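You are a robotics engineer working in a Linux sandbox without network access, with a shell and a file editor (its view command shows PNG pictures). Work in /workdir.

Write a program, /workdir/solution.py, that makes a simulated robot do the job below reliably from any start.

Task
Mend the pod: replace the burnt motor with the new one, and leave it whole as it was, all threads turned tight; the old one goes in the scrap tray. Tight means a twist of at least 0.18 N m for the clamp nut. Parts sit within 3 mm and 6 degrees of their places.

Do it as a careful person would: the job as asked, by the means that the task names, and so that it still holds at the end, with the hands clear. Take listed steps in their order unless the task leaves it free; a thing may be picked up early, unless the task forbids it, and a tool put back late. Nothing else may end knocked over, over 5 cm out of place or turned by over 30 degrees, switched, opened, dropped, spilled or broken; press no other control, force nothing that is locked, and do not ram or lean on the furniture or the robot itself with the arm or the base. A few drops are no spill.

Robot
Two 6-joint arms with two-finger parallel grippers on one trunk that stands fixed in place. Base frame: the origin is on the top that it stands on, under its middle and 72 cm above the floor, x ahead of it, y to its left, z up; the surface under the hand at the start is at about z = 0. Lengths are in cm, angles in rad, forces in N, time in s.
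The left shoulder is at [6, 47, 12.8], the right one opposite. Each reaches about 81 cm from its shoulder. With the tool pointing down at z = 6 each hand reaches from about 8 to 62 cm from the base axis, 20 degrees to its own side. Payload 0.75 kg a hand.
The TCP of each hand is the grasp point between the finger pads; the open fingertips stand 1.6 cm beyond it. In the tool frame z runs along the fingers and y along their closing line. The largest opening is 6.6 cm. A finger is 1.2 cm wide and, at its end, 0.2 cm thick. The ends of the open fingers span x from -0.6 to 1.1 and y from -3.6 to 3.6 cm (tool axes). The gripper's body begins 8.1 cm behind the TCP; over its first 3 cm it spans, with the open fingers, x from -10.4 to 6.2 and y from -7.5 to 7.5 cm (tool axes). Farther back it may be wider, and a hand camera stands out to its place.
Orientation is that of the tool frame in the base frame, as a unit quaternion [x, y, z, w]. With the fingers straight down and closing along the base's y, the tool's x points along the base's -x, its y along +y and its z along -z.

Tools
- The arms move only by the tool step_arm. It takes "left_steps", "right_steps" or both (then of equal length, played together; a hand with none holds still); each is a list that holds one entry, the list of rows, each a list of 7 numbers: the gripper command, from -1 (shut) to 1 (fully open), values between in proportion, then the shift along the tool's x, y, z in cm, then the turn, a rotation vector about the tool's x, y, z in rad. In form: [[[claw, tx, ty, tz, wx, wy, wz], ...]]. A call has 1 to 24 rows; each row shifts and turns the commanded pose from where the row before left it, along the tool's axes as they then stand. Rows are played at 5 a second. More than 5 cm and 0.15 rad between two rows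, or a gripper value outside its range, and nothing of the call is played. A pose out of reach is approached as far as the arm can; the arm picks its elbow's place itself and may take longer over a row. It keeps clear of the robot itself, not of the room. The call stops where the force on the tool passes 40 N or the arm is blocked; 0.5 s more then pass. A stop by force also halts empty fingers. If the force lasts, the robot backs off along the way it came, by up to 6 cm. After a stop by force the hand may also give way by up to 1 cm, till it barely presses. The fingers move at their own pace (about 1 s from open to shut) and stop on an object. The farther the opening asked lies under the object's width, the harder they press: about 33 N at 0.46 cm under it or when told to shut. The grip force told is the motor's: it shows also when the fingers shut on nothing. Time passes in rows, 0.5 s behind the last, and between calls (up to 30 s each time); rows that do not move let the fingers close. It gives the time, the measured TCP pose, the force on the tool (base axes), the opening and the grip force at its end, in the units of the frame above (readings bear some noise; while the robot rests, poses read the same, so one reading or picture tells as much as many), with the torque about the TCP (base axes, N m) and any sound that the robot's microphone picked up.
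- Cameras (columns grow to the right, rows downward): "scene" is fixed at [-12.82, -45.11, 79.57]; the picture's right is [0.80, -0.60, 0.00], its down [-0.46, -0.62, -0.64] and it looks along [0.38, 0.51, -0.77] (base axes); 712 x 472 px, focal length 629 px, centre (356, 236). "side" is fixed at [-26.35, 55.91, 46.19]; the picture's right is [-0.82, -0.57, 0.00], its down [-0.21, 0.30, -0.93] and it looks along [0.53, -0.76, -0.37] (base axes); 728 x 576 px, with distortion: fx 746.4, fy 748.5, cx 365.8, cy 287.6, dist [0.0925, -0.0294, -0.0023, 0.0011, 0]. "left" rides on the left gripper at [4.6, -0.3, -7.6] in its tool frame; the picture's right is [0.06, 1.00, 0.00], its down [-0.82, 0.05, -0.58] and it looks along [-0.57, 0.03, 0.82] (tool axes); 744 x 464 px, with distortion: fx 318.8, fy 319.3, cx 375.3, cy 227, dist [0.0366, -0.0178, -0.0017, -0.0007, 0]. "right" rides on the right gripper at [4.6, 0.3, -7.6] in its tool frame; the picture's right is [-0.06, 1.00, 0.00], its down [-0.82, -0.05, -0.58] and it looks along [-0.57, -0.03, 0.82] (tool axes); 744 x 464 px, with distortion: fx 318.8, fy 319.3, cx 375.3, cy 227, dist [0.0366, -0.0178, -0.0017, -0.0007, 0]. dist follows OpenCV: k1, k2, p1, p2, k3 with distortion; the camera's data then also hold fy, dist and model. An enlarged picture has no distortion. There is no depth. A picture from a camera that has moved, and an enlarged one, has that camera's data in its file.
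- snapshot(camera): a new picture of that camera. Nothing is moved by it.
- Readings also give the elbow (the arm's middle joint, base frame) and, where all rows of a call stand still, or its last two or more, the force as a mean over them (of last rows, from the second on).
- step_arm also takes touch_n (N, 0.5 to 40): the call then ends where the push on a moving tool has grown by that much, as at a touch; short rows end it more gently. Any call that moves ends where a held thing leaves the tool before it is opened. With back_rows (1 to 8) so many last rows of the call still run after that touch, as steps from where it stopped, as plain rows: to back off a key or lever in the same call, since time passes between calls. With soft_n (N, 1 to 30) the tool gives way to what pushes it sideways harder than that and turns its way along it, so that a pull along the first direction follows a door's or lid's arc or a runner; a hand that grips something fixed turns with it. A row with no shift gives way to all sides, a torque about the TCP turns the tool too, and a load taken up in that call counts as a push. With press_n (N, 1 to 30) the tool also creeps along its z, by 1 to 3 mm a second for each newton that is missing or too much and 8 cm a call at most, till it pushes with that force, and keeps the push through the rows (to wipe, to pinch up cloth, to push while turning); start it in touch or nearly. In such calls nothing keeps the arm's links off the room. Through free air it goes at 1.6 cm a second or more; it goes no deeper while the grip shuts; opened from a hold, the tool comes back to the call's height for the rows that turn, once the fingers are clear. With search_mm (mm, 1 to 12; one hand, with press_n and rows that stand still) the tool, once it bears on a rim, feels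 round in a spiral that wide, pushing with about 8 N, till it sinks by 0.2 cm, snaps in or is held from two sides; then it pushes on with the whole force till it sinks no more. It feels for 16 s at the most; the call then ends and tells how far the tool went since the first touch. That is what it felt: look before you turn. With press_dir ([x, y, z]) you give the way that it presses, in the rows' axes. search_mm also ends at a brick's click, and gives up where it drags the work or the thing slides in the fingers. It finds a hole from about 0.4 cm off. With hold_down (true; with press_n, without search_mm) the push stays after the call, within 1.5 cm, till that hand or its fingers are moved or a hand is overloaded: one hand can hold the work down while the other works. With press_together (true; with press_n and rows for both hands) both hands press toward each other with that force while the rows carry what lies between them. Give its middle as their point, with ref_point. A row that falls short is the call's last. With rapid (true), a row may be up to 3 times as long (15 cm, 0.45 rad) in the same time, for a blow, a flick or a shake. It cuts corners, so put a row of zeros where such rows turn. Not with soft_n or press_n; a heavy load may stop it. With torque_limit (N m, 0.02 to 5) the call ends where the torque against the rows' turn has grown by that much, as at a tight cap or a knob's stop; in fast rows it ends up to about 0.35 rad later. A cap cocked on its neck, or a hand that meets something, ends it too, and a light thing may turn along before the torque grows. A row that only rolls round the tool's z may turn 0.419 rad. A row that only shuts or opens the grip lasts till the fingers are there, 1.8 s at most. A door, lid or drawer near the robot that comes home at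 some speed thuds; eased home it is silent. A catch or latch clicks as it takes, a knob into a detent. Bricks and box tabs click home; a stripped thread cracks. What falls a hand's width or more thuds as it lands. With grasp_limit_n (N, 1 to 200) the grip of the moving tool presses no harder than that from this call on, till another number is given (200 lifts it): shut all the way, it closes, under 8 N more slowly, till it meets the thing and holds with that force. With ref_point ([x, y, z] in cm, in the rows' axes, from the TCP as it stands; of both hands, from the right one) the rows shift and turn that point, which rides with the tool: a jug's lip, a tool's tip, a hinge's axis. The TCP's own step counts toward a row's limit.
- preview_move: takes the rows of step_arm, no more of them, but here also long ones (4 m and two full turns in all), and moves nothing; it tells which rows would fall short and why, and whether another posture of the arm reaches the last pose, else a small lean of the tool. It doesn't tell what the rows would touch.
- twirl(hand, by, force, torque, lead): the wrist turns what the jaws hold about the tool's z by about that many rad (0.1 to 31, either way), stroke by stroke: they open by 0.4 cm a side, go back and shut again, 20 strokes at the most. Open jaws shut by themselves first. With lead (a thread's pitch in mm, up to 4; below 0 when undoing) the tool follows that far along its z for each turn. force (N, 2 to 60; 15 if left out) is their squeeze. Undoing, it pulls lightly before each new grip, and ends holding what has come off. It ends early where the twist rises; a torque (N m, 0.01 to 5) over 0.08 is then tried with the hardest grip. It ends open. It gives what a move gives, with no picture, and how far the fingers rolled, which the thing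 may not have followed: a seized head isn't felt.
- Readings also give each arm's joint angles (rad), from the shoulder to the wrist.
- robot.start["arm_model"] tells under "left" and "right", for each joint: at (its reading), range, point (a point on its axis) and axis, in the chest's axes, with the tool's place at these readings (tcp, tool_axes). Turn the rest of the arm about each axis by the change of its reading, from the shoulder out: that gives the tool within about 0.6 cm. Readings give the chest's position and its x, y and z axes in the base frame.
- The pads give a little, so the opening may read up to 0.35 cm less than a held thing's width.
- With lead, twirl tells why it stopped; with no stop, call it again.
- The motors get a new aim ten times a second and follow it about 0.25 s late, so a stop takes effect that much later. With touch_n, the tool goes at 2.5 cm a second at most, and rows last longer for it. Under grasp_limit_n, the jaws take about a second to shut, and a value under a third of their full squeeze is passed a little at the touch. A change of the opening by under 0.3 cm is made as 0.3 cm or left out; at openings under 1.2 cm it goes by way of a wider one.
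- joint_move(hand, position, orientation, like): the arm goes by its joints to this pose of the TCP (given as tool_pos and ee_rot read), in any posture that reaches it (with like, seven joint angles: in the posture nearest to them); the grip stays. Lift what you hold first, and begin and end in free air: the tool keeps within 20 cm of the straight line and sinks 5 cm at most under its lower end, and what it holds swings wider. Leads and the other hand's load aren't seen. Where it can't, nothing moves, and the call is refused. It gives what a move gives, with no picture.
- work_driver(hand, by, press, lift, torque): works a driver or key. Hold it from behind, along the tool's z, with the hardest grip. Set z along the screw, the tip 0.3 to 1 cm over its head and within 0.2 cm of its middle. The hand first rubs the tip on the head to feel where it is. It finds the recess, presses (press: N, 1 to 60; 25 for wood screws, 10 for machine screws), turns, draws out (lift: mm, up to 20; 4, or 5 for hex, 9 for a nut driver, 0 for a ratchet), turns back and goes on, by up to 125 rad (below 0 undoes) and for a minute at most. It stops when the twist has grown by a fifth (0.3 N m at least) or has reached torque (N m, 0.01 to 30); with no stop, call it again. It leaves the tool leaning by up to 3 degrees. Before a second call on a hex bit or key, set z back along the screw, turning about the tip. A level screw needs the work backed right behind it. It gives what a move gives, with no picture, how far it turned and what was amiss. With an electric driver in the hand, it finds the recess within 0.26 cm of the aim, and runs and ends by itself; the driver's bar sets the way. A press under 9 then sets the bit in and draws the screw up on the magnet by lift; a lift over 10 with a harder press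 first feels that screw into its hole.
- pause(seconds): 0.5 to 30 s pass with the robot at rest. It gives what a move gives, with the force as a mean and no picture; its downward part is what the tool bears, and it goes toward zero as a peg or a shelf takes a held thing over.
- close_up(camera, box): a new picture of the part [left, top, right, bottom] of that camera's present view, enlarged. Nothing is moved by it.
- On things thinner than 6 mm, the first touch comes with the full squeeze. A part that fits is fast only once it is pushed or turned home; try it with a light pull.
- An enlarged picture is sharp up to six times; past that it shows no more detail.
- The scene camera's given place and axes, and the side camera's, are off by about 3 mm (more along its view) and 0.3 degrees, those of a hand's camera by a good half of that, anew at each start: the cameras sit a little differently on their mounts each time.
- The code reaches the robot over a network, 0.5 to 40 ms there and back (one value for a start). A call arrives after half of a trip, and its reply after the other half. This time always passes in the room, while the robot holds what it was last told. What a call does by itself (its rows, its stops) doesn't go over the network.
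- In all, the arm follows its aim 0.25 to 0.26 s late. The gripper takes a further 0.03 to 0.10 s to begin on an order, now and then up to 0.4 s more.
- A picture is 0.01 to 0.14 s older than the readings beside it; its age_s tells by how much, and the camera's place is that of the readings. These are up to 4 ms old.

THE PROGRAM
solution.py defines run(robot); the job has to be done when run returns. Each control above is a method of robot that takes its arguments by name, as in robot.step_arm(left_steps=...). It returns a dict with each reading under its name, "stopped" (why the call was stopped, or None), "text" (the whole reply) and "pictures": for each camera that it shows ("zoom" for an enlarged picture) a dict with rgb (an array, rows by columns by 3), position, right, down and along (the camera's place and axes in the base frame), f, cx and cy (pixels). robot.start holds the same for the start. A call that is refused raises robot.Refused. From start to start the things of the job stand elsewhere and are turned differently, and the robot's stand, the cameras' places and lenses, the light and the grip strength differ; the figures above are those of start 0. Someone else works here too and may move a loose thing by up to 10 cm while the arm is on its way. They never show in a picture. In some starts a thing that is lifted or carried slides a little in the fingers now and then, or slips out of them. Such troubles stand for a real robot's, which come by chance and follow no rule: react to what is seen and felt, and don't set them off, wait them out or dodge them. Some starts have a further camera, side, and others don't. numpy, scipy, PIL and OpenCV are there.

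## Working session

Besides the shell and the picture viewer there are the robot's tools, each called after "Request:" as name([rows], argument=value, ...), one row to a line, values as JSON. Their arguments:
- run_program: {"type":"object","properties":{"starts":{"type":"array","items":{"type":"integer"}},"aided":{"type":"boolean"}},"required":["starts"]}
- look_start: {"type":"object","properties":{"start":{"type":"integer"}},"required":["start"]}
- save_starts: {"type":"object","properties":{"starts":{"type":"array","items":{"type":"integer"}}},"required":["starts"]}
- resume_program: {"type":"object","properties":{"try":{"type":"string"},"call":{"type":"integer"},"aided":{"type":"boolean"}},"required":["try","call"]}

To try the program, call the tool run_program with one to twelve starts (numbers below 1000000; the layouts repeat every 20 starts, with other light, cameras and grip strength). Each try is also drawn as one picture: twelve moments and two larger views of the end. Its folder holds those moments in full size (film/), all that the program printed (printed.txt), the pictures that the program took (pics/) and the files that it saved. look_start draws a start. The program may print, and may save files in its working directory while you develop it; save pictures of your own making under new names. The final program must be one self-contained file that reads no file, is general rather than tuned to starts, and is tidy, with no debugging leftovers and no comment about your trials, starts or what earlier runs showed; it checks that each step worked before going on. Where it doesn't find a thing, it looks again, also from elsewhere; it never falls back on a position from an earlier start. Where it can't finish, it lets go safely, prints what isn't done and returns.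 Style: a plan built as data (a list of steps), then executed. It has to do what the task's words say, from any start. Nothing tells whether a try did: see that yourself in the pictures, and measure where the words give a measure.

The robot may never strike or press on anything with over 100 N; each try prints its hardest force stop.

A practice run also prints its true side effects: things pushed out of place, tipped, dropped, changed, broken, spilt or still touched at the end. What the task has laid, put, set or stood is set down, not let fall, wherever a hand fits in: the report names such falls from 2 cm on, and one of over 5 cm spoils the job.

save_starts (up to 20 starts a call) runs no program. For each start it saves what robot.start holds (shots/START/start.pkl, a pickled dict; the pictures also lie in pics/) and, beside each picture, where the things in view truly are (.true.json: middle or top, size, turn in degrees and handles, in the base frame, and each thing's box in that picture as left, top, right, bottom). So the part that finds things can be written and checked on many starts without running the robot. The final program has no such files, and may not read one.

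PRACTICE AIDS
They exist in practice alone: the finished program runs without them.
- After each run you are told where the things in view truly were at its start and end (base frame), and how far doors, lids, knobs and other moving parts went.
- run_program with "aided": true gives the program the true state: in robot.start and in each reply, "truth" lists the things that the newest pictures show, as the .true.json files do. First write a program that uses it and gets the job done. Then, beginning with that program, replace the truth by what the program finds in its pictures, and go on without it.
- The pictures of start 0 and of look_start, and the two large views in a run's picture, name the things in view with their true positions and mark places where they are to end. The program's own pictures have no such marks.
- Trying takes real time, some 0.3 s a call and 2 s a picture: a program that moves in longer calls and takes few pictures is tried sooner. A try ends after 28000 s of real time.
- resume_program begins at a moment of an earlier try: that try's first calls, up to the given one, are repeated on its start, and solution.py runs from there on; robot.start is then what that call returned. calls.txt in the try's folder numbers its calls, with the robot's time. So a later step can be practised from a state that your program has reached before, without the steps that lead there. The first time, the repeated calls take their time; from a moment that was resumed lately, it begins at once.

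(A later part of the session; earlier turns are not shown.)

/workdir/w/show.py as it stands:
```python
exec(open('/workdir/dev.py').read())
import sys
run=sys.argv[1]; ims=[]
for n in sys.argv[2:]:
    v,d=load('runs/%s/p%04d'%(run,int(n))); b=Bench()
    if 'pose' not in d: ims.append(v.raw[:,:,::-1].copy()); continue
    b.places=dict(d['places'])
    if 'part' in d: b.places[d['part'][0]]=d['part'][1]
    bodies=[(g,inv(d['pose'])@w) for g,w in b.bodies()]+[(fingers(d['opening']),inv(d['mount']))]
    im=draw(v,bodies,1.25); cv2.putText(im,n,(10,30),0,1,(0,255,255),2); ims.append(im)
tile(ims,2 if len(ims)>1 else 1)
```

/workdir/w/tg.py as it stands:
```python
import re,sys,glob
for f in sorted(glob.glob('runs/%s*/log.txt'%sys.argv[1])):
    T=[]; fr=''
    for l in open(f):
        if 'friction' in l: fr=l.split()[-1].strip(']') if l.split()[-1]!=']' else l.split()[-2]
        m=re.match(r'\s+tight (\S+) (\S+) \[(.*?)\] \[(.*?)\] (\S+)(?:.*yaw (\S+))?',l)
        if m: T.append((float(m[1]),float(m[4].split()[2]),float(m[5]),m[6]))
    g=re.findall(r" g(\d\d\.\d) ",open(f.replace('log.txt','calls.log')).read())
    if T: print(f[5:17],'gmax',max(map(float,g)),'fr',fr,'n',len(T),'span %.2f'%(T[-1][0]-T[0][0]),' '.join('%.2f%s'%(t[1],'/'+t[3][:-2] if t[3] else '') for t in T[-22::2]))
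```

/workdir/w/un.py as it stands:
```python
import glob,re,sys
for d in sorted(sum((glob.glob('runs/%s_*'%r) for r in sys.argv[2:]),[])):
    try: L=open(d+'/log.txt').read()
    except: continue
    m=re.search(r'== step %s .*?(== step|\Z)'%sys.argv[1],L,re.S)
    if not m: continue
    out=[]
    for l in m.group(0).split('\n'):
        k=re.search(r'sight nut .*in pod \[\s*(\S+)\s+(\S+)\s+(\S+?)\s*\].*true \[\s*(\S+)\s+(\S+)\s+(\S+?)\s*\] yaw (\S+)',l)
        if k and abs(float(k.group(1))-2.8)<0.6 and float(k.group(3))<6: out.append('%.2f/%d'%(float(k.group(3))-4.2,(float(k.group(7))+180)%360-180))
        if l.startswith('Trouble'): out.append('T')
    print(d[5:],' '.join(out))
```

Request:
run_program(starts=[320,321,322,325,331,337], aided=true)

```text
start 320: the program ran to its end; ended at 1445 s after 1041 calls; force stops 0; side effects: none; picture: runs/035_start320/film.png
truly, at the start (base frame, cm): new motor middle [19.9, -24.5, 3.1], turned 0.0 degrees; motor clamp middle [23.7, -6.0, 6.3], turned -90.0 degrees; clamp nut middle [26.5, -6.0, 6.9], turned -90.0 degrees; burnt motor middle [23.7, -6.6, 4.5], turned -90.0 degrees; scrap tray top [23.2, 13.5, 2.4], turned -90.0 degrees; drive pod base middle [25.7, -5.9, 5.4], turned -90.0 degrees; teal work board middle [27.7, -6.0, 1.5], turned -90.0 degrees; scrap tray middle [23.2, 13.5, 3.2], turned -90.0 degrees; pod leaflet middle [54.4, -6.0, 13.3], turned -90.0 degrees
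truly, at the end (base frame, cm): new motor middle [23.7, -6.6, 4.5], turned -90.0 degrees; motor clamp middle [23.7, -6.1, 6.3], turned -91.0 degrees; clamp nut middle [26.5, -6.0, 6.9], turned -104.0 degrees; burnt motor middle [23.3, 13.3, 3.5], turned -91.0 degrees; scrap tray top [23.2, 13.5, 2.4], turned -90.0 degrees; scrap tray middle [23.2, 13.5, 3.2], turned -90.0 degrees; drive pod base middle [25.7, -5.9, 5.4], turned -91.0 degrees; teal work board middle [27.7, -6.0, 1.5], turned -90.0 degrees; pod leaflet middle [54.4, -6.0, 13.3], turned -90.0 degrees
Trouble: lay the burnt motor in the scrap tray: the burnt motor isn't what the fingers hold
Trouble: fit the new motor: the new motor isn't what the fingers hold
CLAMP true [  6.9 -12.    0.7] yaw -85.0 tilt 0 believed tilt 0
FLIPPED nut true [ 10.9 -15.8   0.8] yaw 189.0 tilt 180 believed tilt 0
Trouble: screw the clamp nut on: the nut meets no thread, so it is upside down
Trouble: screw the clamp nut on: the nut isn't seen where it should be
Trouble: screw the clamp nut on: the nut leaves the fingers no way down
Trouble: screw the clamp nut on: the nut isn't seen where it should be
Trouble: screw the clamp nut on: the nut isn't seen where it should be
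Done.

start 321: the program ran to its end; ended at 964 s after 746 calls; force stops 0; side effects: none; picture: runs/035_start321/film.png
truly, at the start (base frame, cm): new motor middle [29.9, -24.5, 3.1], turned 0.0 degrees; motor clamp middle [33.7, -6.0, 6.3], turned -90.0 degrees; clamp nut middle [36.5, -6.0, 6.9], turned -90.0 degrees; burnt motor middle [33.7, -6.6, 4.5], turned -90.0 degrees; scrap tray top [33.2, 13.5, 2.4], turned -90.0 degrees; scrap tray middle [33.2, 13.5, 3.2], turned -90.0 degrees; drive pod base middle [35.7, -5.8, 5.4], turned -90.0 degrees; teal work board middle [37.7, -6.0, 1.5], turned -90.0 degrees; pod leaflet middle [64.7, -6.3, 13.3], turned -90.0 degrees
truly, at the end (base frame, cm): new motor middle [33.7, -6.6, 4.5], turned -90.0 degrees; motor clamp middle [33.7, -6.0, 6.3], turned -90.0 degrees; clamp nut middle [36.5, -6.0, 6.9], turned -129.0 degrees; burnt motor middle [33.3, 13.5, 3.5], turned -88.0 degrees; scrap tray top [33.2, 13.5, 2.4], turned -90.0 degrees; scrap tray middle [33.2, 13.5, 3.2], turned -90.0 degrees; drive pod base middle [35.7, -5.9, 5.4], turned -90.0 degrees; teal work board middle [37.7, -6.0, 1.5], turned -90.0 degrees
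Trouble: put the clamp nut aside: the nut left the fingers
ODD GRIP burnt motor 3.92 true [-8.2  7.   1.1] yaw 1.0 tilt 1
ODD GRIP new motor 3.89 true [ -3.8 -18.5   1.1] yaw 90.0 tilt 0
CLAMP true [ -2.4 -12.7   0.7] yaw -68.0 tilt 0 believed tilt 0
Trouble: screw the clamp nut on: the nut isn't seen where it should be
Done.

start 322: the program ran to its end; ended at 1250 s after 894 calls; force stops 0; side effects: none; picture: runs/035_start322/film.png
truly, at the start (base frame, cm): new motor middle [19.9, -19.5, 3.1], turned 0.0 degrees; motor clamp middle [23.7, -1.0, 6.3], turned -90.0 degrees; clamp nut middle [26.5, -1.0, 6.9], turned -90.0 degrees; burnt motor middle [23.7, -1.6, 4.5], turned -90.0 degrees; scrap tray top [23.2, 18.5, 2.4], turned -90.0 degrees; drive pod base middle [25.7, -0.9, 5.4], turned -90.0 degrees; scrap tray middle [23.2, 18.5, 3.2], turned -90.0 degrees; teal work board middle [27.7, -1.0, 1.5], turned -90.0 degrees; pod leaflet middle [54.4, -1.0, 13.3], turned -90.0 degrees
truly, at the end (base frame, cm): new motor middle [23.7, -1.6, 4.5], turned -90.0 degrees; motor clamp middle [23.7, -1.0, 6.3], turned -91.0 degrees; clamp nut middle [26.5, -1.0, 6.9], turned 67.0 degrees; burnt motor middle [23.2, 18.5, 3.5], turned -89.0 degrees; scrap tray top [23.2, 18.5, 2.4], turned -90.0 degrees; scrap tray middle [23.2, 18.5, 3.2], turned -90.0 degrees; drive pod base middle [25.7, -0.9, 5.4], turned -90.0 degrees; teal work board middle [27.7, -1.0, 1.5], turned -90.0 degrees; pod leaflet middle [54.4, -1.0, 13.3], turned -90.0 degrees
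ODD GRIP burnt motor 3.92 true [10.3 14.9  1.1] yaw 0.0 tilt 0
ODD GRIP new motor 3.89 true [ -3.9 -18.5   1.1] yaw 90.0 tilt 0
CLAMP true [  7.  -15.2   0.7] yaw -17.0 tilt 0 believed tilt 3
FLIPPED nut true [  9.3 -16.7   0.8] yaw 180.0 tilt 180 believed tilt 0
SEEN tilt 180
Done.

start 325: the program ran to its end; ended at 1385 s after 1009 calls; force stops 0; side effects: none; picture: runs/035_start325/film.png
truly, at the start (base frame, cm): new motor middle [24.9, -14.5, 3.1], turned 0.0 degrees; motor clamp middle [28.7, 4.0, 6.3], turned -90.0 degrees; clamp nut middle [31.5, 4.0, 6.9], turned -90.0 degrees; burnt motor middle [28.7, 3.4, 4.5], turned -90.0 degrees; scrap tray top [28.2, 23.5, 2.4], turned -90.0 degrees; scrap tray middle [28.2, 23.5, 3.2], turned -90.0 degrees; drive pod base middle [30.7, 4.1, 5.4], turned -90.0 degrees; teal work board middle [32.7, 4.0, 1.5], turned -90.0 degrees; pod leaflet middle [59.4, 4.0, 13.3], turned -90.0 degrees
truly, at the end (base frame, cm): new motor middle [28.7, 3.4, 4.5], turned -91.0 degrees; motor clamp middle [28.7, 4.0, 6.3], turned -91.0 degrees; clamp nut middle [31.5, 3.9, 6.9], turned 130.0 degrees; burnt motor middle [28.2, 23.5, 3.5], turned -46.0 degrees; scrap tray top [28.2, 23.5, 2.4], turned -90.0 degrees; scrap tray middle [28.2, 23.5, 3.2], turned -90.0 degrees; drive pod base middle [30.7, 4.1, 5.4], turned -91.0 degrees; teal work board middle [32.7, 4.0, 1.5], turned -90.0 degrees; pod leaflet middle [59.4, 4.0, 13.3], turned -90.0 degrees
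ODD GRIP burnt motor 3.92 true [10.7 23.9  1.1] yaw 45.0 tilt 1
ODD GRIP new motor 3.92 true [ -3.8 -18.5   1.1] yaw 90.0 tilt 0
CLAMP true [10.5 15.4  0.7] yaw -2.0 tilt 0 believed tilt 4
FLIPPED nut true [10.5 15.2  0.8] yaw 11.0 tilt 180 believed tilt 0
Trouble: screw the clamp nut on: the nut meets no thread, so it is upside down
Done.

start 331: the program ran to its end; ended at 1018 s after 797 calls; force stops 0; side effects: none; picture: runs/035_start331/film.png
truly, at the start (base frame, cm): new motor middle [24.9, -19.5, 3.1], turned 0.0 degrees; motor clamp middle [28.7, -1.0, 6.3], turned -90.0 degrees; clamp nut middle [31.5, -1.0, 6.9], turned -90.0 degrees; burnt motor middle [28.7, -1.6, 4.5], turned -90.0 degrees; scrap tray top [28.2, 18.5, 2.4], turned -90.0 degrees; scrap tray middle [28.2, 18.5, 3.2], turned -90.0 degrees; drive pod base middle [30.7, -0.9, 5.4], turned -90.0 degrees; teal work board middle [32.7, -1.0, 1.5], turned -90.0 degrees; pod leaflet middle [59.4, -1.0, 13.3], turned -90.0 degrees
truly, at the end (base frame, cm): new motor middle [28.7, -1.6, 4.5], turned -90.0 degrees; motor clamp middle [28.7, -1.0, 6.3], turned -91.0 degrees; clamp nut middle [31.5, -1.0, 6.9], turned -118.0 degrees; burnt motor middle [28.3, 18.8, 3.5], turned -90.0 degrees; scrap tray top [28.2, 18.5, 2.4], turned -90.0 degrees; scrap tray middle [28.2, 18.5, 3.2], turned -90.0 degrees; drive pod base middle [30.7, -0.9, 5.4], turned -91.0 degrees; teal work board middle [32.7, -1.0, 1.5], turned -90.0 degrees
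ODD GRIP burnt motor 3.91 true [ 9.8 14.9  1.1] yaw 0.0 tilt 0
ODD GRIP new motor 3.91 true [ -3.8 -18.5   1.1] yaw 90.0 tilt 0
CLAMP true [  6.7 -16.8   0.7] yaw -16.0 tilt 0 believed tilt 2
Trouble: screw the clamp nut on: the nut leaves the fingers no way down
Trouble: screw the clamp nut on: the right hand can't reach [ 34.3 -10.   13. ]
Done.

start 337: the program ran to its end; ended at 990 s after 763 calls; force stops 0; side effects: none; picture: runs/035_start337/film.png
truly, at the start (base frame, cm): new motor middle [29.9, -19.5, 3.1], turned 0.0 degrees; motor clamp middle [33.7, -1.0, 6.3], turned -90.0 degrees; clamp nut middle [36.5, -1.0, 6.9], turned -90.0 degrees; burnt motor middle [33.7, -1.6, 4.5], turned -90.0 degrees; scrap tray top [33.2, 18.5, 2.4], turned -90.0 degrees; scrap tray middle [33.2, 18.5, 3.2], turned -90.0 degrees; drive pod base middle [35.7, -0.8, 5.4], turned -90.0 degrees; teal work board middle [37.7, -1.0, 1.5], turned -90.0 degrees; pod leaflet middle [64.4, -1.0, 13.3], turned -90.0 degrees
truly, at the end (base frame, cm): new motor middle [33.7, -1.6, 4.5], turned -90.0 degrees; motor clamp middle [33.7, -1.0, 6.3], turned -91.0 degrees; clamp nut middle [36.5, -1.0, 6.9], turned -176.0 degrees; burnt motor middle [33.1, 18.6, 3.5], turned -91.0 degrees; scrap tray top [33.2, 18.5, 2.4], turned -90.0 degrees; scrap tray middle [33.2, 18.5, 3.2], turned -90.0 degrees; drive pod base middle [35.7, -0.9, 5.4], turned -90.0 degrees; teal work board middle [37.7, -1.0, 1.5], turned -90.0 degrees
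Trouble: lay the burnt motor in the scrap tray: the burnt motor isn't what the fingers hold
Trouble: fit the new motor: the new motor isn't seen where it should be
CLAMP true [  7.  -20.    0.7] yaw -17.0 tilt 0 believed tilt 0
Trouble: screw the clamp nut on: the nut isn't seen where it should be
Done.
```

```bash
cd /workdir && python3 w/tg.py 035; python3 w/un.py 1 035; for s in 320 321 322 325 331 337; do echo "#### $s"; sed -n '/== step 7/,/== step 8/p' runs/035_start$s/log.txt | grep -E "take|set down|collar|LOCATE|Trouble|FLIPPED|SEEN" | cut -c1-130; done
```

```text
035_start320 gmax 33.8 fr  n 11 span 0.19 0.19/-7 0.21/-8 0.24/-10 0.27/-11 0.30/-12 0.35/-14
035_start321 gmax 34.0 fr  n 9 span 0.16 0.18/-31 0.28/-33 0.27/-36 0.36/-37 0.34/-38
035_start322 gmax 34.0 fr  n 20 span 0.38 0.16/165 0.21/164 0.21/163 0.18/162 0.20/162 0.22/162 0.25/161 0.30/160 0.33/158 0.32/157
035_start325 gmax 33.9 fr  n 21 span 0.39 0.25/227 0.24/225 0.30/223 0.25/222 0.23/222 0.21/221 0.24/221 0.21/221 0.27/221 0.30/220 0.38/220
035_start331 gmax 33.8 fr  n 23 span 0.43 0.25/-21 0.22/-23 0.29/-24 0.22/-25 0.21/-25 0.15/-25 0.15/-25 0.22/-26 0.21/-26 0.29/-26 0.34/-27
035_start337 gmax 34.1 fr  n 16 span 0.29 0.12/-77 0.21/-79 0.23/-80 0.23/-81 0.28/-82 0.32/-84 0.31/-85 0.28/-86
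035_start320 0.02/0 0.10/-27 0.16/-54 0.28/-85 0.35/-116 0.45/-144 0.52/-173 1.14/158
035_start321 -0.03/0 0.07/-28 0.16/-59 0.22/-88 0.30/-115 0.38/-146 0.48/-172 1.26/160
035_start322 -0.02/0 0.06/-28 0.13/-55 0.19/-84 0.28/-113 0.39/-142 0.48/-170 1.18/161
035_start325 0.08/0 0.17/-29 0.25/-59 0.30/-88 0.40/-117 0.51/-149 0.58/-179 1.11/153
035_start331 0.01/0 0.08/-29 0.16/-57 0.23/-85 0.35/-114 0.44/-145 0.52/-173 1.32/160
035_start337 -0.01/0 0.04/-28 0.16/-58 0.25/-86 0.38/-114 0.44/-150 0.53/-178 1.15/155
#### 320
     collar -0.0002 facing 0.97
   LOCATE nut [10.02 -4.94  1.5 ] yaw 0 tilt 180 true [10.  -4.9  0.8] yaw -8.0 tilt 0
  take nut right width 2.54 cost 3.50 lean 40 askew 140
  set down nut [ 12.07 -13.86   1.26] tilt 88 lean 52
     collar -0.0111 facing 0.26
   LOCATE nut [ 11.94 -14.76   1.78] yaw -91 tilt 113 true [ 11.8 -15.4   1.3] yaw 267.0 tilt 90
  take nut right width 2.54 cost 2.00 lean 33 askew 80
  set down nut [ 11.08 -15.37   0.43] tilt 29 lean 52
     collar 0.0173 facing 0.97
   LOCATE nut [ 10.93 -15.87   0.  ] yaw 88 tilt 0 true [ 10.9 -15.8   0.8] yaw 189.0 tilt 180
FLIPPED nut true [ 10.9 -15.8   0.8] yaw 189.0 tilt 180 believed tilt 0
  take nut right width 2.54 cost 0.00 lean 0 askew 0
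Trouble: screw the clamp nut on: the nut meets no thread, so it is upside down
  set down nut [  7.07 -13.9    1.97] tilt 140 lean 34
     collar 0.0226 facing 0.97
   LOCATE nut [  5.93 -12.77   1.5 ] yaw 0 tilt 180 true [  5.9 -12.8   0.8] yaw 189.0 tilt 180
  take nut right width 2.54 cost 3.50 lean 40 askew 140
Trouble: screw the clamp nut on: the nut isn't seen where it should be
     collar 0.0175 facing 0.97
   LOCATE nut [  5.92 -12.84   1.5 ] yaw 0 tilt 180 true [  5.9 -12.8   0.8] yaw 189.0 tilt 180
  take nut right width 2.54 cost 3.50 lean 40 askew 140
Trouble: screw the clamp nut on: the nut leaves the fingers no way down
     collar 0.0147 facing 0.96
   LOCATE nut [  5.84 -12.78   1.5 ] yaw -97 tilt 180 true [  5.9 -12.8   0.8] yaw 189.0 tilt 180
  take nut right width 2.54 cost 3.50 lean 40 askew 140
Trouble: screw the clamp nut on: the nut isn't seen where it should be
     collar 0.0114 facing 0.97
   LOCATE nut [  5.9  -12.81   1.5 ] yaw 0 tilt 180 true [  5.9 -12.8   0.8] yaw 189.0 tilt 180
  take nut right width 2.54 cost 3.50 lean 40 askew 140
Trouble: screw the clamp nut on: the nut isn't seen where it should be
     collar 0.0340 facing 0.97
   LOCATE nut [  5.93 -12.77   1.5 ] yaw -86 tilt 180 true [  5.9 -12.8   0.8] yaw 189.0 tilt 180
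  take nut right width 2.54 cost 3.50 lean 40 askew 140
  set down nut [ 10.08 -15.38   1.26] tilt 88 lean 52
     collar 0.0012 facing 0.10
   LOCATE nut [  9.5  -16.     1.42] yaw -90 tilt 88 true [  9.7 -16.7   1.3] yaw 90.0 tilt 90
  take nut right width 2.54 cost 1.50 lean 28 askew 60
  set down nut [ 10.09 -16.88   0.13] tilt 8 lean 52
     collar -0.0001 facing 0.98
   LOCATE nut [  9.83 -17.48   0.  ] yaw 0 tilt 0 true [  9.8 -17.6   0.8] yaw 0.0 tilt 0
  take nut right width 2.54 cost 0.00 lean 0 askew 0
#### 321
     collar 0.0005 facing 0.97
   LOCATE nut [ 5.97 -8.91  1.5 ] yaw 0 tilt 180 true [ 6.  -8.8  0.8] yaw -20.0 tilt 0
  take nut right width 2.54 cost 3.50 lean 40 askew 140
Trouble: screw the clamp nut on: the nut isn't seen where it should be
     collar -0.0010 facing 0.97
   LOCATE nut [ 6.09 -8.78  0.  ] yaw 0 tilt 0 true [ 6.  -8.8  0.8] yaw -20.0 tilt 0
  take nut right width 2.54 cost 0.00 lean 0 askew 0
#### 322
     collar 0.0004 facing 0.97
   LOCATE nut [ 8.22 -8.97  1.5 ] yaw 0 tilt 180 true [ 8.3 -9.   0.8] yaw -5.0 tilt 0
  take nut right width 2.54 cost 3.50 lean 40 askew 140
  set down nut [ 10.09 -15.02   1.26] tilt 88 lean 52
     collar -0.0128 facing 0.12
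   LOCATE nut [ 10.07 -15.43   1.32] yaw -91 tilt 94 true [ 10.  -16.5   1.3] yaw 268.0 tilt 90
  take nut right width 2.54 cost 1.50 lean 34 askew 60
  set down nut [  9.1  -16.53   0.12] tilt 8 lean 52
     collar 0.0109 facing 0.97
   LOCATE nut [  9.07 -16.56   0.  ] yaw 89 tilt 0 true [  9.3 -16.7   0.8] yaw 180.0 tilt 180
FLIPPED nut true [  9.3 -16.7   0.8] yaw 180.0 tilt 180 believed tilt 0
     collar 0.0169 facing 0.97
   LOCATE nut [  9.32 -16.67   1.5 ] yaw -88 tilt 180 true [  9.3 -16.7   0.8] yaw 180.0 tilt 180
SEEN tilt 180
  take nut right width 2.54 cost 3.50 lean 40 askew 140
  set down nut [  7.09 -13.53   1.26] tilt 88 lean 52
     collar 0.0013 facing 0.32
   LOCATE nut [  6.89 -13.75   1.29] yaw -177 tilt 87 true [  6.2 -13.8   1.3] yaw 182.0 tilt 90
  take nut right width 2.54 cost 1.50 lean 27 askew 60
  set down nut [  5.09 -13.53   0.14] tilt 9 lean 52
     collar 0.0005 facing 0.97
   LOCATE nut [  5.04 -13.36   0.  ] yaw 0 tilt 0 true [  5.1 -13.4   0.8] yaw 171.0 tilt 0
  take nut right width 2.54 cost 0.00 lean 0 askew 0
#### 325
     collar -0.0010 facing 0.97
   LOCATE nut [10.04 12.05  1.5 ] yaw 0 tilt 180 true [ 9.8 12.   0.8] yaw -5.0 tilt 0
  take nut left width 2.54 cost 3.50 lean 40 askew 140
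  set down nut [10.03 15.    1.44] tilt 97 lean 43
     collar 0.0007 facing 0.11
   LOCATE nut [ 9.69 14.08  1.36] yaw -91 tilt 92 true [ 9.4 13.3  1.3] yaw 88.0 tilt 90
  take nut left width 2.54 cost 2.00 lean 12 askew 80
  set down nut [11.04 16.49  0.43] tilt 28 lean 52
     collar 0.0190 facing 0.97
   LOCATE nut [10.77 15.33  0.  ] yaw 134 tilt 0 true [10.5 15.2  0.8] yaw 11.0 tilt 180
FLIPPED nut true [10.5 15.2  0.8] yaw 11.0 tilt 180 believed tilt 0
  take nut left width 2.54 cost 0.00 lean 0 askew 0
Trouble: screw the clamp nut on: the nut meets no thread, so it is upside down
  set down nut [ 7.01 10.51  1.96] tilt 138 lean 34
     collar 0.0210 facing 0.95
   LOCATE nut [5.75 9.1  1.5 ] yaw 0 tilt 180 true [5.7 9.1 0.8] yaw 101.0 tilt 180
  take nut left width 2.54 cost 3.50 lean 40 askew 140
  set down nut [ 9.03 15.    1.45] tilt 97 lean 43
     collar -0.0013 facing 0.12
   LOCATE nut [ 8.74 14.28  1.22] yaw -92 tilt 85 true [ 9.  14.1  1.3] yaw 269.0 tilt 90
  take nut left width 2.54 cost 2.00 lean 5 askew 80
  set down nut [10.04 16.5   0.43] tilt 29 lean 52
     collar -0.0001 facing 0.97
   LOCATE nut [ 9.86 15.58  0.  ] yaw 0 tilt 0 true [10.2 16.2  0.8] yaw 258.0 tilt 0
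  take nut left width 2.54 cost 0.00 lean 0 askew 0
#### 331
     collar -0.0003 facing 0.97
   LOCATE nut [  7.11 -10.27   1.5 ] yaw 0 tilt 180 true [  7.  -10.3   0.8] yaw -8.0 tilt 0
  take nut right width 2.54 cost 3.50 lean 40 askew 140
Trouble: screw the clamp nut on: the nut leaves the fingers no way down
Trouble: screw the clamp nut on: the right hand can't reach [ 34.3 -10.   13. ]
     collar 0.0008 facing 0.97
   LOCATE nut [  7.02 -10.25   0.  ] yaw 0 tilt 0 true [  7.  -10.3   0.8] yaw -8.0 tilt 0
  take nut right width 2.54 cost 0.50 lean 20 askew 20
#### 337
     collar -0.0005 facing 0.97
   LOCATE nut [  3.04 -13.71   1.5 ] yaw 0 tilt 180 true [  3.  -13.7   0.8] yaw -12.0 tilt 0
  take nut right width 2.54 cost 3.50 lean 40 askew 140
Trouble: screw the clamp nut on: the nut isn't seen where it should be
     collar -0.0003 facing 0.97
   LOCATE nut [  3.02 -13.7    0.  ] yaw 0 tilt 0 true [  3.  -13.7   0.8] yaw -12.0 tilt 0
  take nut right width 2.54 cost 0.50 lean 20 askew 20
```

```bash
cd /workdir && sed -n '/meets no thread/,/== step 8/p' runs/035_start320/log.txt | grep -v "spot nut" | sed -n '10,75p' | cut -c1-200
```

```text
      glide off [0.   0.07 0.02] behind 0.20 lag [ -0.01 -22.34  -8.79   8.61   7.11  -6.4 ] [-0.5 -0.8 -2.4]
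   rise 0.64 [ 0.3  0.1 -2.7]
   travel off [-0.01  0.21  0.21]
   look p689 r 0.51/18 tcp [  7.73 -13.82   3.94] yaw -4 err [ 0.02 -1.47 -0.06] [ 0.37  2.08 -0.63] w 2.45
   sight nut 0.95/78 moved [ 0.08 -0.03  0.32] [-2.46 -4.02  0.48] in pod [  7.14 -13.72   3.7 ] [-101.82 -105.22   21.4 ] | true [  6.7 -13.1   3.4] yaw 183.0 tilt 143
      glide off [-0.08 -0.08  2.43] behind -0.20 lag [-2.    9.85  6.    1.   -3.   -3.  ] [-2.2 -1.4  0.4]
      glide off [-0.09 -0.1   2.2 ] behind -0.18 lag [ -2.     7.55   7.93   2.49 -11.48  -2.31] [-1.4 -0.6  0.9]
      glide off [0.1  0.01 2.05] behind -0.08 lag [-2.   12.26  9.86  4.39 -6.43 -5.61] [1.3 0.2 0.3]
      glide off [0.07 0.04 1.84] behind -0.04 lag [-2.    9.97  9.78  3.   -7.33  0.08] [1.1 1.2 0.9]
      glide off [0.1  0.04 1.64] behind 0.01 lag [-2.   10.67 11.71  3.51 -5.86 -0.22] [0.4 0.2 1.4]
      glide off [0.   0.   1.45] behind 0.07 lag [-2.   15.38  6.64  2.4   0.43 -1.53] [0.7 0.6 1.1]
      glide off [0.01 0.02 1.25] behind 0.12 lag [-2.01 15.09  6.57  2.95 -2.35 -1.83] [ 0.7 -0.1  1.1]
      glide off [0.05 0.02 1.15] behind 0.27 lag [-1.01 17.8   6.49 -0.49 -5.13 -3.14] [ 2.7 -1.2  6. ]
      glide off [0.04 0.03 1.15] behind 0.52 lag [ 0.99 22.5   7.42 -2.94 -8.91 -1.44] [ 1.2 -1.5 11.1]
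      glide off [ 0.05  0.29 -1.36] behind -0.11 lag [  0.  -14.9  -2.   -3.   -3.    3. ] [-1.7 -0.2 -1.7]
      glide off [ 0.06  0.26 -1.23] behind 0.01 lag [ -0.91 -18.29  -0.56  -3.88  -4.47   5.35] [-1.5 -0.6 -2.5]
      glide off [ 0.03  0.21 -1.14] behind 0.16 lag [ -1.82 -23.69  -0.11  -4.76  -4.94   6.71] [-1.2 -0.4 -2.6]
      glide off [ 0.03  0.14 -0.93] behind 0.18 lag [ -0.73 -26.08   1.33  -3.64  -4.41   5.06] [-0.7  0.  -2.4]
      glide off [ 0.02  0.12 -0.71] behind 0.22 lag [ -0.65 -25.48   0.78  -4.52  -3.88   5.42] [-1.5  0.6 -2.7]
      glide off [ 0.06  0.06 -0.45] behind 0.20 lag [ -1.56 -23.87   0.22  -4.41  -2.36   7.77] [ 1.   0.5 -3.1]
      glide off [ 0.03  0.03 -0.21] behind 0.21 lag [ -0.47 -24.27   1.67  -5.29  -3.83   5.13] [-0.5  0.6 -2.7]
      glide off [0.01 0.01 0.  ] behind 0.21 lag [ -1.24 -25.83   1.2   -6.03  -2.16   5.11] [ 0.9  1.3 -2.1]
   rise 3.96 [-1.3 -0.3 -2.8]
   travel off [ 0.07 -0.05  0.17]
   look p713 r 0.81/156 tcp [  7.02 -13.52  11.12] yaw 47 err [-0.1  -1.07 -0.11] [ 0.44  2.37 -0.32] w 6.56
     collar 0.0226 facing 0.97
   LOCATE nut [  5.93 -12.77   1.5 ] yaw 0 tilt 180 true [  5.9 -12.8   0.8] yaw 189.0 tilt 180
  take nut right width 2.54 cost 3.50 lean 40 askew 140
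   travel off [-0.08  0.17  0.15]
   look p716 r 0.67/51 tcp [  6.35 -13.68   4.62] yaw -66 err [-0.1  -1.07 -0.11] [ 0.44  2.37 -0.32] w 3.37
   sight nut 0.28/18 moved [-0.44 -0.17 -0.01] [-0.5  -0.28 -0.07] in pod [  5.49 -12.94   1.49] [ 120.57 -133.48    0.88] | true [  5.9 -12.8   0.8] yaw 189.0 tilt 180
Trouble: screw the clamp nut on: the nut isn't seen where it should be
   travel off [-0.01 -0.17 -0.08]
   look p720 r 0.79/187 tcp [  5.8  -13.09  11.02] yaw 89 err [-0.23 -1.27 -0.11] [ 1.17  2.19 -0.54] w 6.56
     collar 0.0175 facing 0.97
   LOCATE nut [  5.92 -12.84   1.5 ] yaw 0 tilt 180 true [  5.9 -12.8   0.8] yaw 189.0 tilt 180
  take nut right width 2.54 cost 3.50 lean 40 askew 140
   travel off [0.04 0.07 0.13]
   look p725 r 1.00/18 tcp [  4.7  -12.83   4.66] yaw -175 err [-0.23 -1.27 -0.11] [ 1.17  2.19 -0.54] w 3.37
   sight nut 1.00/65 moved [-0.37  0.82  0.1 ] [ 4.   -3.53  0.42] in pod [  5.55 -12.02   1.6 ] [-121.19 -132.63   -8.37] | true [  5.9 -12.8   0.8] yaw 189.0 tilt 180
   look p732 r 1.00/13 tcp [  4.32 -12.12   4.06] yaw -177 err [-0.23 -1.27 -0.11] [ 1.17  2.19 -0.54] w 3.37
   sight nut 1.00/67 moved [-0.11  0.08 -0.09] [ 0.63 -4.62 -0.38] in pod [  5.44 -11.94   1.51] [119.42 130.15  13.8 ] | true [  5.9 -12.8   0.8] yaw 189.0 tilt 180
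      glide off [-0.06  0.05  1.46] behind -0.12 lag [ 0.  11.6  5.   0.  -3.  -2. ] [2.  0.8 1.4]
      glide off [-0.06  0.06  1.3 ] behind -0.04 lag [-1.99 12.71  4.34  1.28 -2.32 -1.3 ] [1.2 0.8 2.1]
      glide off [-0.06  0.02  1.15] behind 0.06 lag [-1.99 14.81  5.68 -1.07 -1.55  2.41] [-0.3  1.5  1.3]
      glide off [-0.08  0.03  0.95] behind 0.11 lag [-1.98 15.92  5.03 -4.43 -1.31  4.11] [-0.5  0.9  1.9]
      glide off [-0.09 -0.09  0.49] behind -0.10 lag [ -1.98  12.03   6.37 -15.19  -2.36  15.82] [-0.1 -1.1  1.8]
      glide off [0.03 0.1  0.62] behind 0.29 lag [-1.97 17.13  5.71 -5.38 -2.71  5.52] [-1.   0.8 11.4]
Trouble: screw the clamp nut on: the nut leaves the fingers no way down
      glide off [ 0.08 -0.1  -1.43] behind -0.07 lag [ -1.98 -14.65  -4.    -2.    -2.     6.  ] [-0.4 -0.7 -2. ]
      glide off [ 0.03  0.   -1.27] behind 0.02 lag [ -3.96 -20.65  -3.54   0.82  -5.91  -5.73] [ 0.1 -1.1 -2.7]
      glide off [ 0.02 -0.03 -1.02] behind 0.02 lag [ -3.95 -17.65  -3.08  -0.55  -6.18  -4.47] [ 0.8 -1.4 -3. ]
      glide off [ 0.01 -0.03 -0.77] behind 0.02 lag [ -3.93 -18.65  -4.62  -0.92  -6.44  -4.2 ] [-0.5  0.8 -2.9]
      glide off [-0.01  0.01 -0.48] behind -0.02 lag [ -3.92 -16.65  -5.16   0.71  -5.7   -2.94] [-0.2 -0.7 -3.5]
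      glide off [-0.02  0.   -0.28] behind 0.03 lag [ -3.9  -17.65  -4.7    2.34  -5.97  -5.67] [ 0.2 -0.3 -3.2]
      glide off [-0.02  0.01 -0.03] behind 0.03 lag [ -3.89 -18.64  -4.25   2.96  -6.23  -6.41] [ 0.7 -1.5 -2.7]
   rise 2.45 [-1.1  0.  -2.7]
   travel off [-0.13 -0.   -0.27]
   look p752 r 0.86/130 tcp [  5.41 -11.98  10.64] yaw 10 err [-0.17 -1.34 -0.26] [ 1.42  1.93 -0.49] w 6.56
     collar 0.0147 facing 0.96
   LOCATE nut [  5.84 -12.78   1.5 ] yaw -97 tilt 180 true [  5.9 -12.8   0.8] yaw 189.0 tilt 180
  take nut right width 2.54 cost 3.50 lean 40 askew 140
   travel off [-0.    0.07  0.15]
   look p755 r 0.64/21 tcp [  6.36 -13.79   4.72] yaw -67 err [-0.17 -1.34 -0.26] [ 1.42  1.93 -0.49] w 3.37
   sight nut 0.29/19 moved [-0.36 -0.39 -0.  ] [-0.48 -3.02 -0.18] in pod [  5.48 -13.17   1.5 ] [131.45 119.42   2.99] | true [  5.9 -12.8   0.8] yaw 189.0 tilt 180
Trouble: screw the clamp nut on: the nut isn't seen where it should be
```

```bash
cd /workdir && python3 w/show.py 035_start320 716 725 732 755
```

```text
(no output)
```

View /workdir/w/t.png

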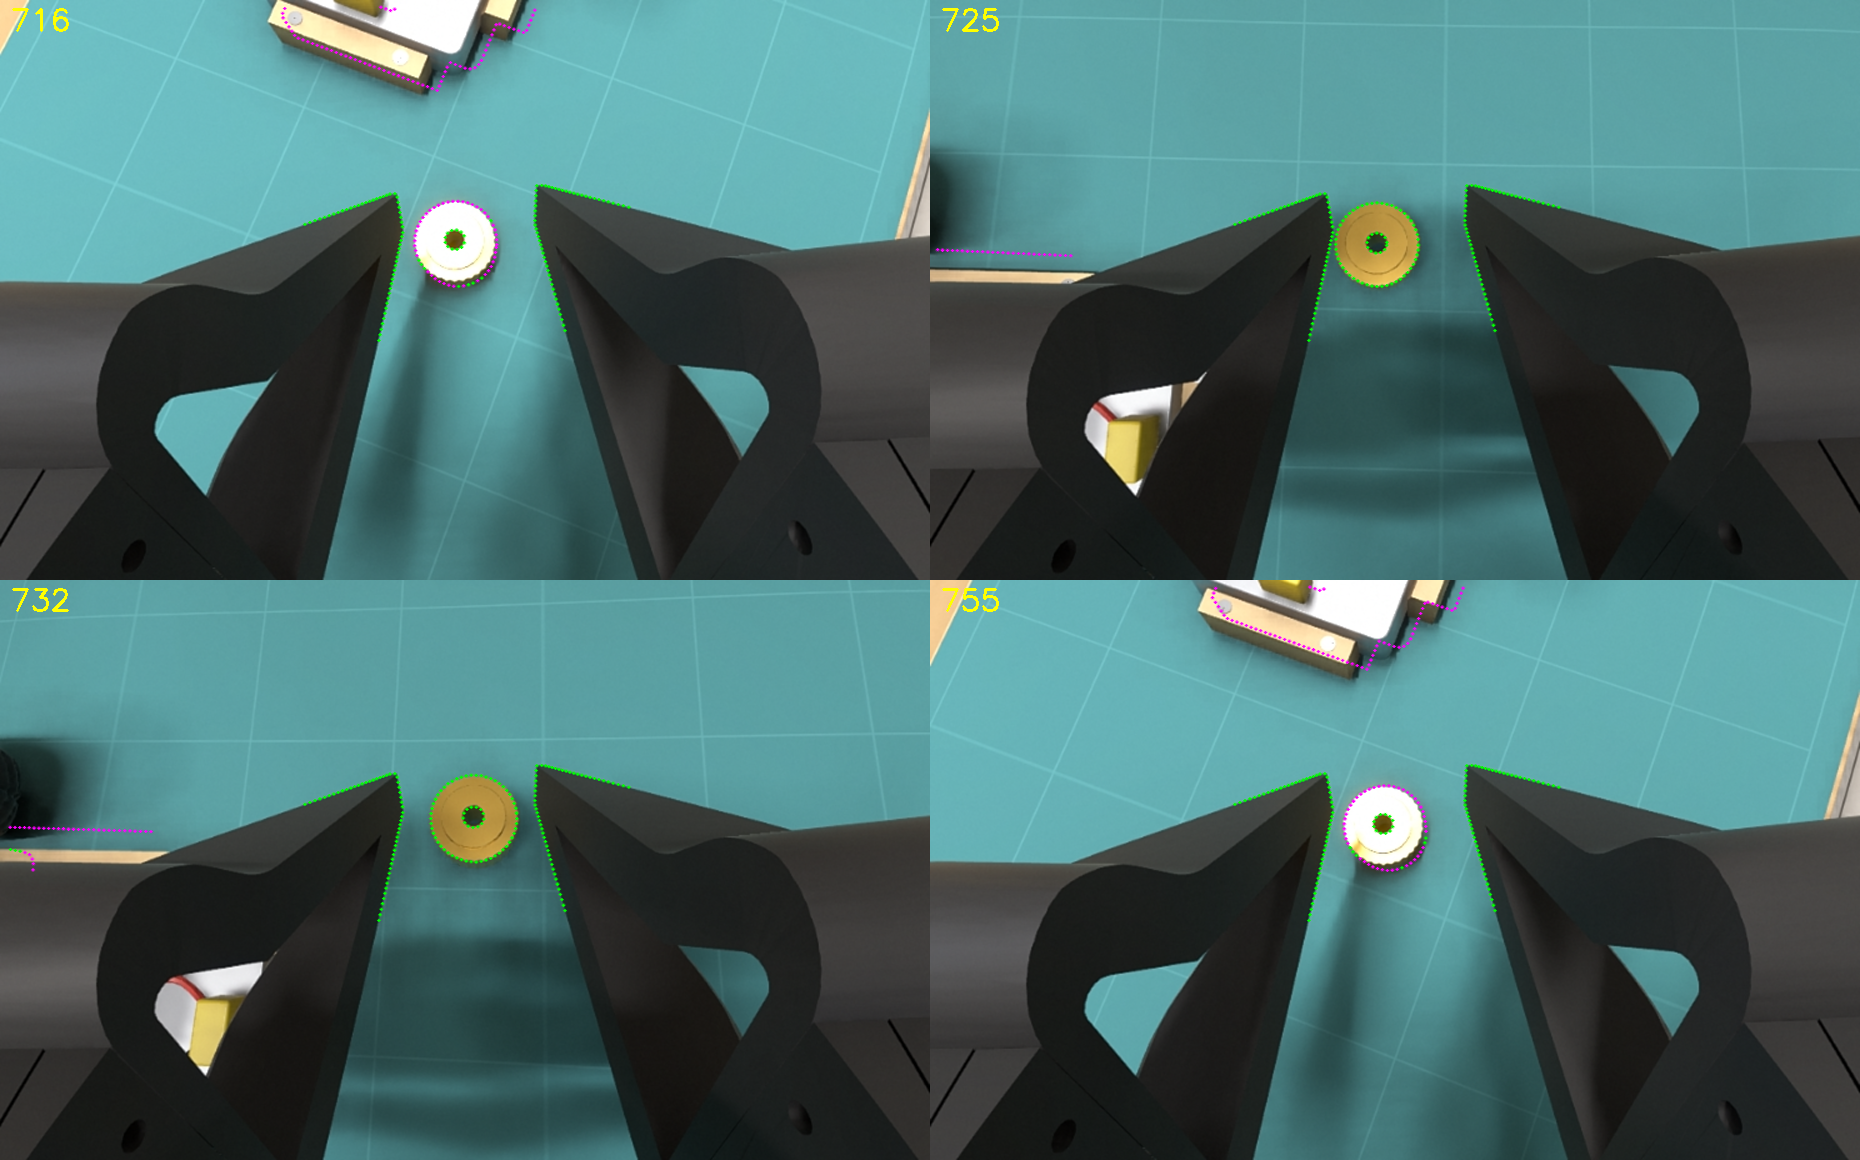

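```bash
cd /workdir && for s in 320 337; do grep -B12 "isn't what the fingers hold\|new motor isn't seen" runs/035_start$s/log.txt | grep -v "glide off" | cut -c1-210; grep -A1 "'grasp_limit_n': 30" runs/035_start$s/calls.log | grep -o "^[0-9]* \|w[0-9.]* g[0-9.]*" | tr '\n' ' '; echo; done; grep -A12 "take .* width 4.0" runs/035_start33[17]/log.txt | grep "glide\|settled" | cut -c1-150 | tail -22
```

```text
   mount left [-0.1   0.18 -0.15  0.   -0.   -0.  ] 0.88 108
   travel off [-0.32 -0.   -0.62]
   look p212 l 0.00/0 tcp [13.23  6.35  5.22] yaw -1 err [-0.6  -1.65 -0.15] [-1.74 -0.42 -0.22] w 4.79
   sight burnt motor 0.96/110 moved [-0.34  0.02 -0.1 ] [0.71 0.16 0.4 ] in pod [12.71  7.27 -0.1 ] [0.7  0.17 0.18] | true [13.1  7.2  1.1] yaw 0.0 tilt 0
   look p215 l 0.00/0 tcp [13.14  6.47  5.17] yaw -0 err [-0.6  -1.65 -0.15] [-1.74 -0.42 -0.22] w 4.79
   sight burnt motor 0.96/109 moved [-0.03 -0.02 -0.01] [0.67 0.33 0.14] in pod [12.69  7.25 -0.11] [0.67 0.33 0.32] | true [13.1  7.2  1.1] yaw 0.0 tilt 0
   settled [-0.05 -0.03 -0.1 ]
Trouble: lay the burnt motor in the scrap tray: the burnt motor isn't what the fingers hold
--
   travel off [ 0.08 -0.22 -0.05]
   look p285 r 0.82/184 tcp [ -3.33 -18.29   5.47] yaw 89 err [-0.33 -1.21  0.02] [ 0.53  2.09 -1.08] w 4.79
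   sight new motor 0.92/49 moved [-0.04  0.15  0.07] [ 0.15 -0.35 -0.25] in pod [ -3.78 -18.48   0.07] [-0.16 -0.39 90.08] | true [ -3.8 -18.5   1.1] yaw 90.0 tilt 0
   look p290 r 0.82/190 tcp [ -2.94 -18.06   5.31] yaw 90 err [-0.29 -1.23 -0.02] [ 0.5   2.06 -1.08] w 4.79
   sight new motor 0.88/53 moved [ 0.02  0.02 -0.04] [-0.02 -0.23 -0.2 ] in pod [ -3.76 -18.46   0.03] [-0.2  -0.16 89.88] | true [ -3.8 -18.5   1.1] yaw 90.0 tilt 0
   settled [ 0.02 -0.02 -0.12]
Trouble: fit the new motor: the new motor isn't what the fingers hold
89    w2.45 g31.9 135    w1.9 g33.3 178    w2.69 g33.2 229    w4.15 g31.1 255    w2.69 g33.1 303    w4.22 g32.7 336    w2.69 g33.0 393    w1.87 g33.1 448    w1.87 g33.7 523    w2.48 g33.3 580    w2.45 g33.2 621    w2.45 g33.0 797    w2.48 g33.4 851    w2.48 g33.0 893    w2.48 g32.9 
   travel off [ 0.04 -0.06  0.04]
   look p229 l 0.00/0 tcp [ 9.8  18.41  5.94] yaw 179 err [ 0.65  0.68 -0.23] [ 3.83 -0.79  2.24] w 4.8
   sight burnt motor 0.95/103 moved [ 0.09 -0.11  0.04] [-0.62  0.19 -0.21] in pod [10.22 19.1   0.04] [-0.62  0.19 -0.46] | true [ 9.9 19.   1.1] yaw -1.0 tilt 0
   look p235 l 0.00/0 tcp [ 9.79 18.27  5.54] yaw 179 err [ 0.65  0.68 -0.23] [ 3.83 -0.79  2.24] w 4.8
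   sight burnt motor 0.96/106 moved [-0.01  0.02 -0.05] [-0.43 -0.43 -0.06] in pod [10.21 19.11 -0.01] [-0.43 -0.43 -0.52] | true [ 9.9 19.   1.1] yaw -1.0 tilt 0
   settled [ 0.03  0.01 -0.06]
Trouble: lay the burnt motor in the scrap tray: the burnt motor isn't what the fingers hold
--
  take new motor right width 4.0 cost 7.00 lean 0 askew 0
   rise 2.36 [ 0.6 -1.1 -3. ]
   travel off [-0.05  0.18  0.16]
   travel off [-0.18 -0.18 -0.09]
   look p302 r 0.00/0 tcp [ -3.13 -18.91   5.73] yaw -90 err [ 0.29 -0.22  0.01] [-0.72  1.35 -3.17] w 4.79
   sight new motor 0.00/0 moved [-0. -0.  0.] [-0.  0. -0.] in pod [ -3.82 -18.45   0.  ] [ 0.    0.   90.34] | true [ -6.8 -24.1   1.1] yaw 103.0 tilt 0
Trouble: fit the new motor: the new motor isn't seen where it should be
109    w2.46 g32.3 152    w1.88 g32.9 198    w2.69 g33.1 245    w4.2 g33.1 271    w2.69 g33.2 337    w2.69 g33.0 426    w1.88 g33.3 471    w1.88 g33.1 555    w2.46 g33.1 
runs/035_start331/log.txt-      glide off [-0.06  0.1  -0.61] behind 0.11 lag [ -1.91 -18.17 -10.8    5.84   4.11  -2.66] [-1.6  0.4 -2.1]
runs/035_start331/log.txt-      glide off [ 0.01  0.01 -0.25] behind 0.00 lag [ -1.9  -14.44 -14.25   6.47   8.12   5.93] [ 1.7 -0.5 -1.9]
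runs/035_start331/log.txt-      glide off [ 0.03  0.02 -0.15] behind 0.15 lag [ -1.89 -17.71 -14.71   6.3   11.83   5.51] [ 0.   0.2 -3.2]
runs/035_start331/log.txt-      glide off [ 0.05 -0.01  0.08] behind 0.07 lag [ -1.89 -14.68 -16.79   6.2   13.89   5.26] [ 1.6 -0.1 -2.1]
runs/035_start331/log.txt-      glide off [-0.01 -0.01 -1.08] behind -0.09 lag [  3.05 -12.89  -4.    -3.     1.    -4.  ] [ 1.1 -1.8 -3.8]
runs/035_start331/log.txt-      glide off [-0.02  0.01 -0.89] behind -0.03 lag [  3.05 -13.13  -6.73  -3.31   1.97  -4.56] [ 0.4 -0.2 -3.1]
runs/035_start331/log.txt-      glide off [ 0.   -0.02 -0.68] behind 0.01 lag [  3.05 -14.38  -6.47  -3.62   2.93  -5.12] [ 0.3 -0.9 -3.3]
runs/035_start331/log.txt-      glide off [-0.03 -0.   -0.44] behind 0.02 lag [  3.05 -13.63  -7.2   -3.93   3.9   -5.68] [-0.7 -0.5 -2.8]
runs/035_start331/log.txt-      glide off [-0.03  0.03 -0.2 ] behind 0.03 lag [  3.06 -13.87  -6.94  -4.23   2.87  -6.24] [ 0.4 -0.4 -2.5]
runs/035_start331/log.txt-      glide off [-0.05  0.02 -0.03] behind 0.06 lag [  3.06 -15.28  -8.94  -4.48   4.27  -6.69] [-0.1 -0.7 -3.8]
runs/035_start337/log.txt-      glide off [ 0.2  -0.03 -0.83] behind -0.17 lag [  1.02 -17.37  -1.     6.     1.    -1.  ] [ 0.6 -1.6 -2.1]
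runs/035_start337/log.txt-      glide off [ 0.14 -0.03 -0.52] behind -0.23 lag [  1.01 -18.58   2.51   6.25  -0.3    1.54] [ 0.6 -0.6 -2.2]
runs/035_start337/log.txt-      glide off [ 0.11 -0.02 -0.34] behind -0.16 lag [  1.   -20.78   1.02   7.66   2.31   3.07] [ 0.6 -0.6 -2.1]
runs/035_start337/log.txt-      glide off [ 0.1  -0.02 -0.09] behind -0.16 lag [  1.   -17.99  -0.47   8.88   6.3    2.61] [-0.2 -0.8 -2.7]
runs/035_start337/log.txt-      glide off [-0.06  0.02 -0.01] behind -0.12 lag [  0.99 -19.53  -1.15   6.96   4.53   2.38] [ 0.4 -0.4 -2.4]
runs/035_start337/log.txt-      glide off [-0.06  0.06  0.79] behind -0.28 lag [ 0.   19.15 -3.    5.    6.    3.  ] [1.7 0.2 1.5]
runs/035_start337/log.txt-      glide off [ 0.02  0.02 -1.13] behind -0.07 lag [ -0.  -15.9  -4.   -3.   -1.   -5. ] [ 0.3 -0.6 -1. ]
runs/035_start337/log.txt-      glide off [ 0.03  0.02 -1.06] behind 0.11 lag [ -0.   -18.11  -5.42  -3.59   4.58  -6.04] [-0.1 -0.3 -3.2]
runs/035_start337/log.txt-      glide off [ 0.03  0.03 -0.87] behind 0.17 lag [ -0.   -18.32  -5.83  -4.17   5.16  -7.09] [ 0.7  0.9 -3.4]
runs/035_start337/log.txt-      glide off [ 0.06  0.04 -0.57] behind 0.12 lag [  1.99 -19.54  -4.25  -4.76   4.74  -8.13] [ 0.  -0.4 -2.9]
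runs/035_start337/log.txt-      glide off [ 0.11 -0.03 -0.29] behind 0.09 lag [  1.99 -19.75  -0.67  -3.46   3.76  -9.17] [ 0.9  0.8 -2.8]
runs/035_start337/log.txt-      glide off [ 0.07  0.01 -0.  ] behind 0.05 lag [  1.99 -16.96  -4.08  -2.76   4.71 -10.22] [ 0.8 -0.6 -2.9]
```

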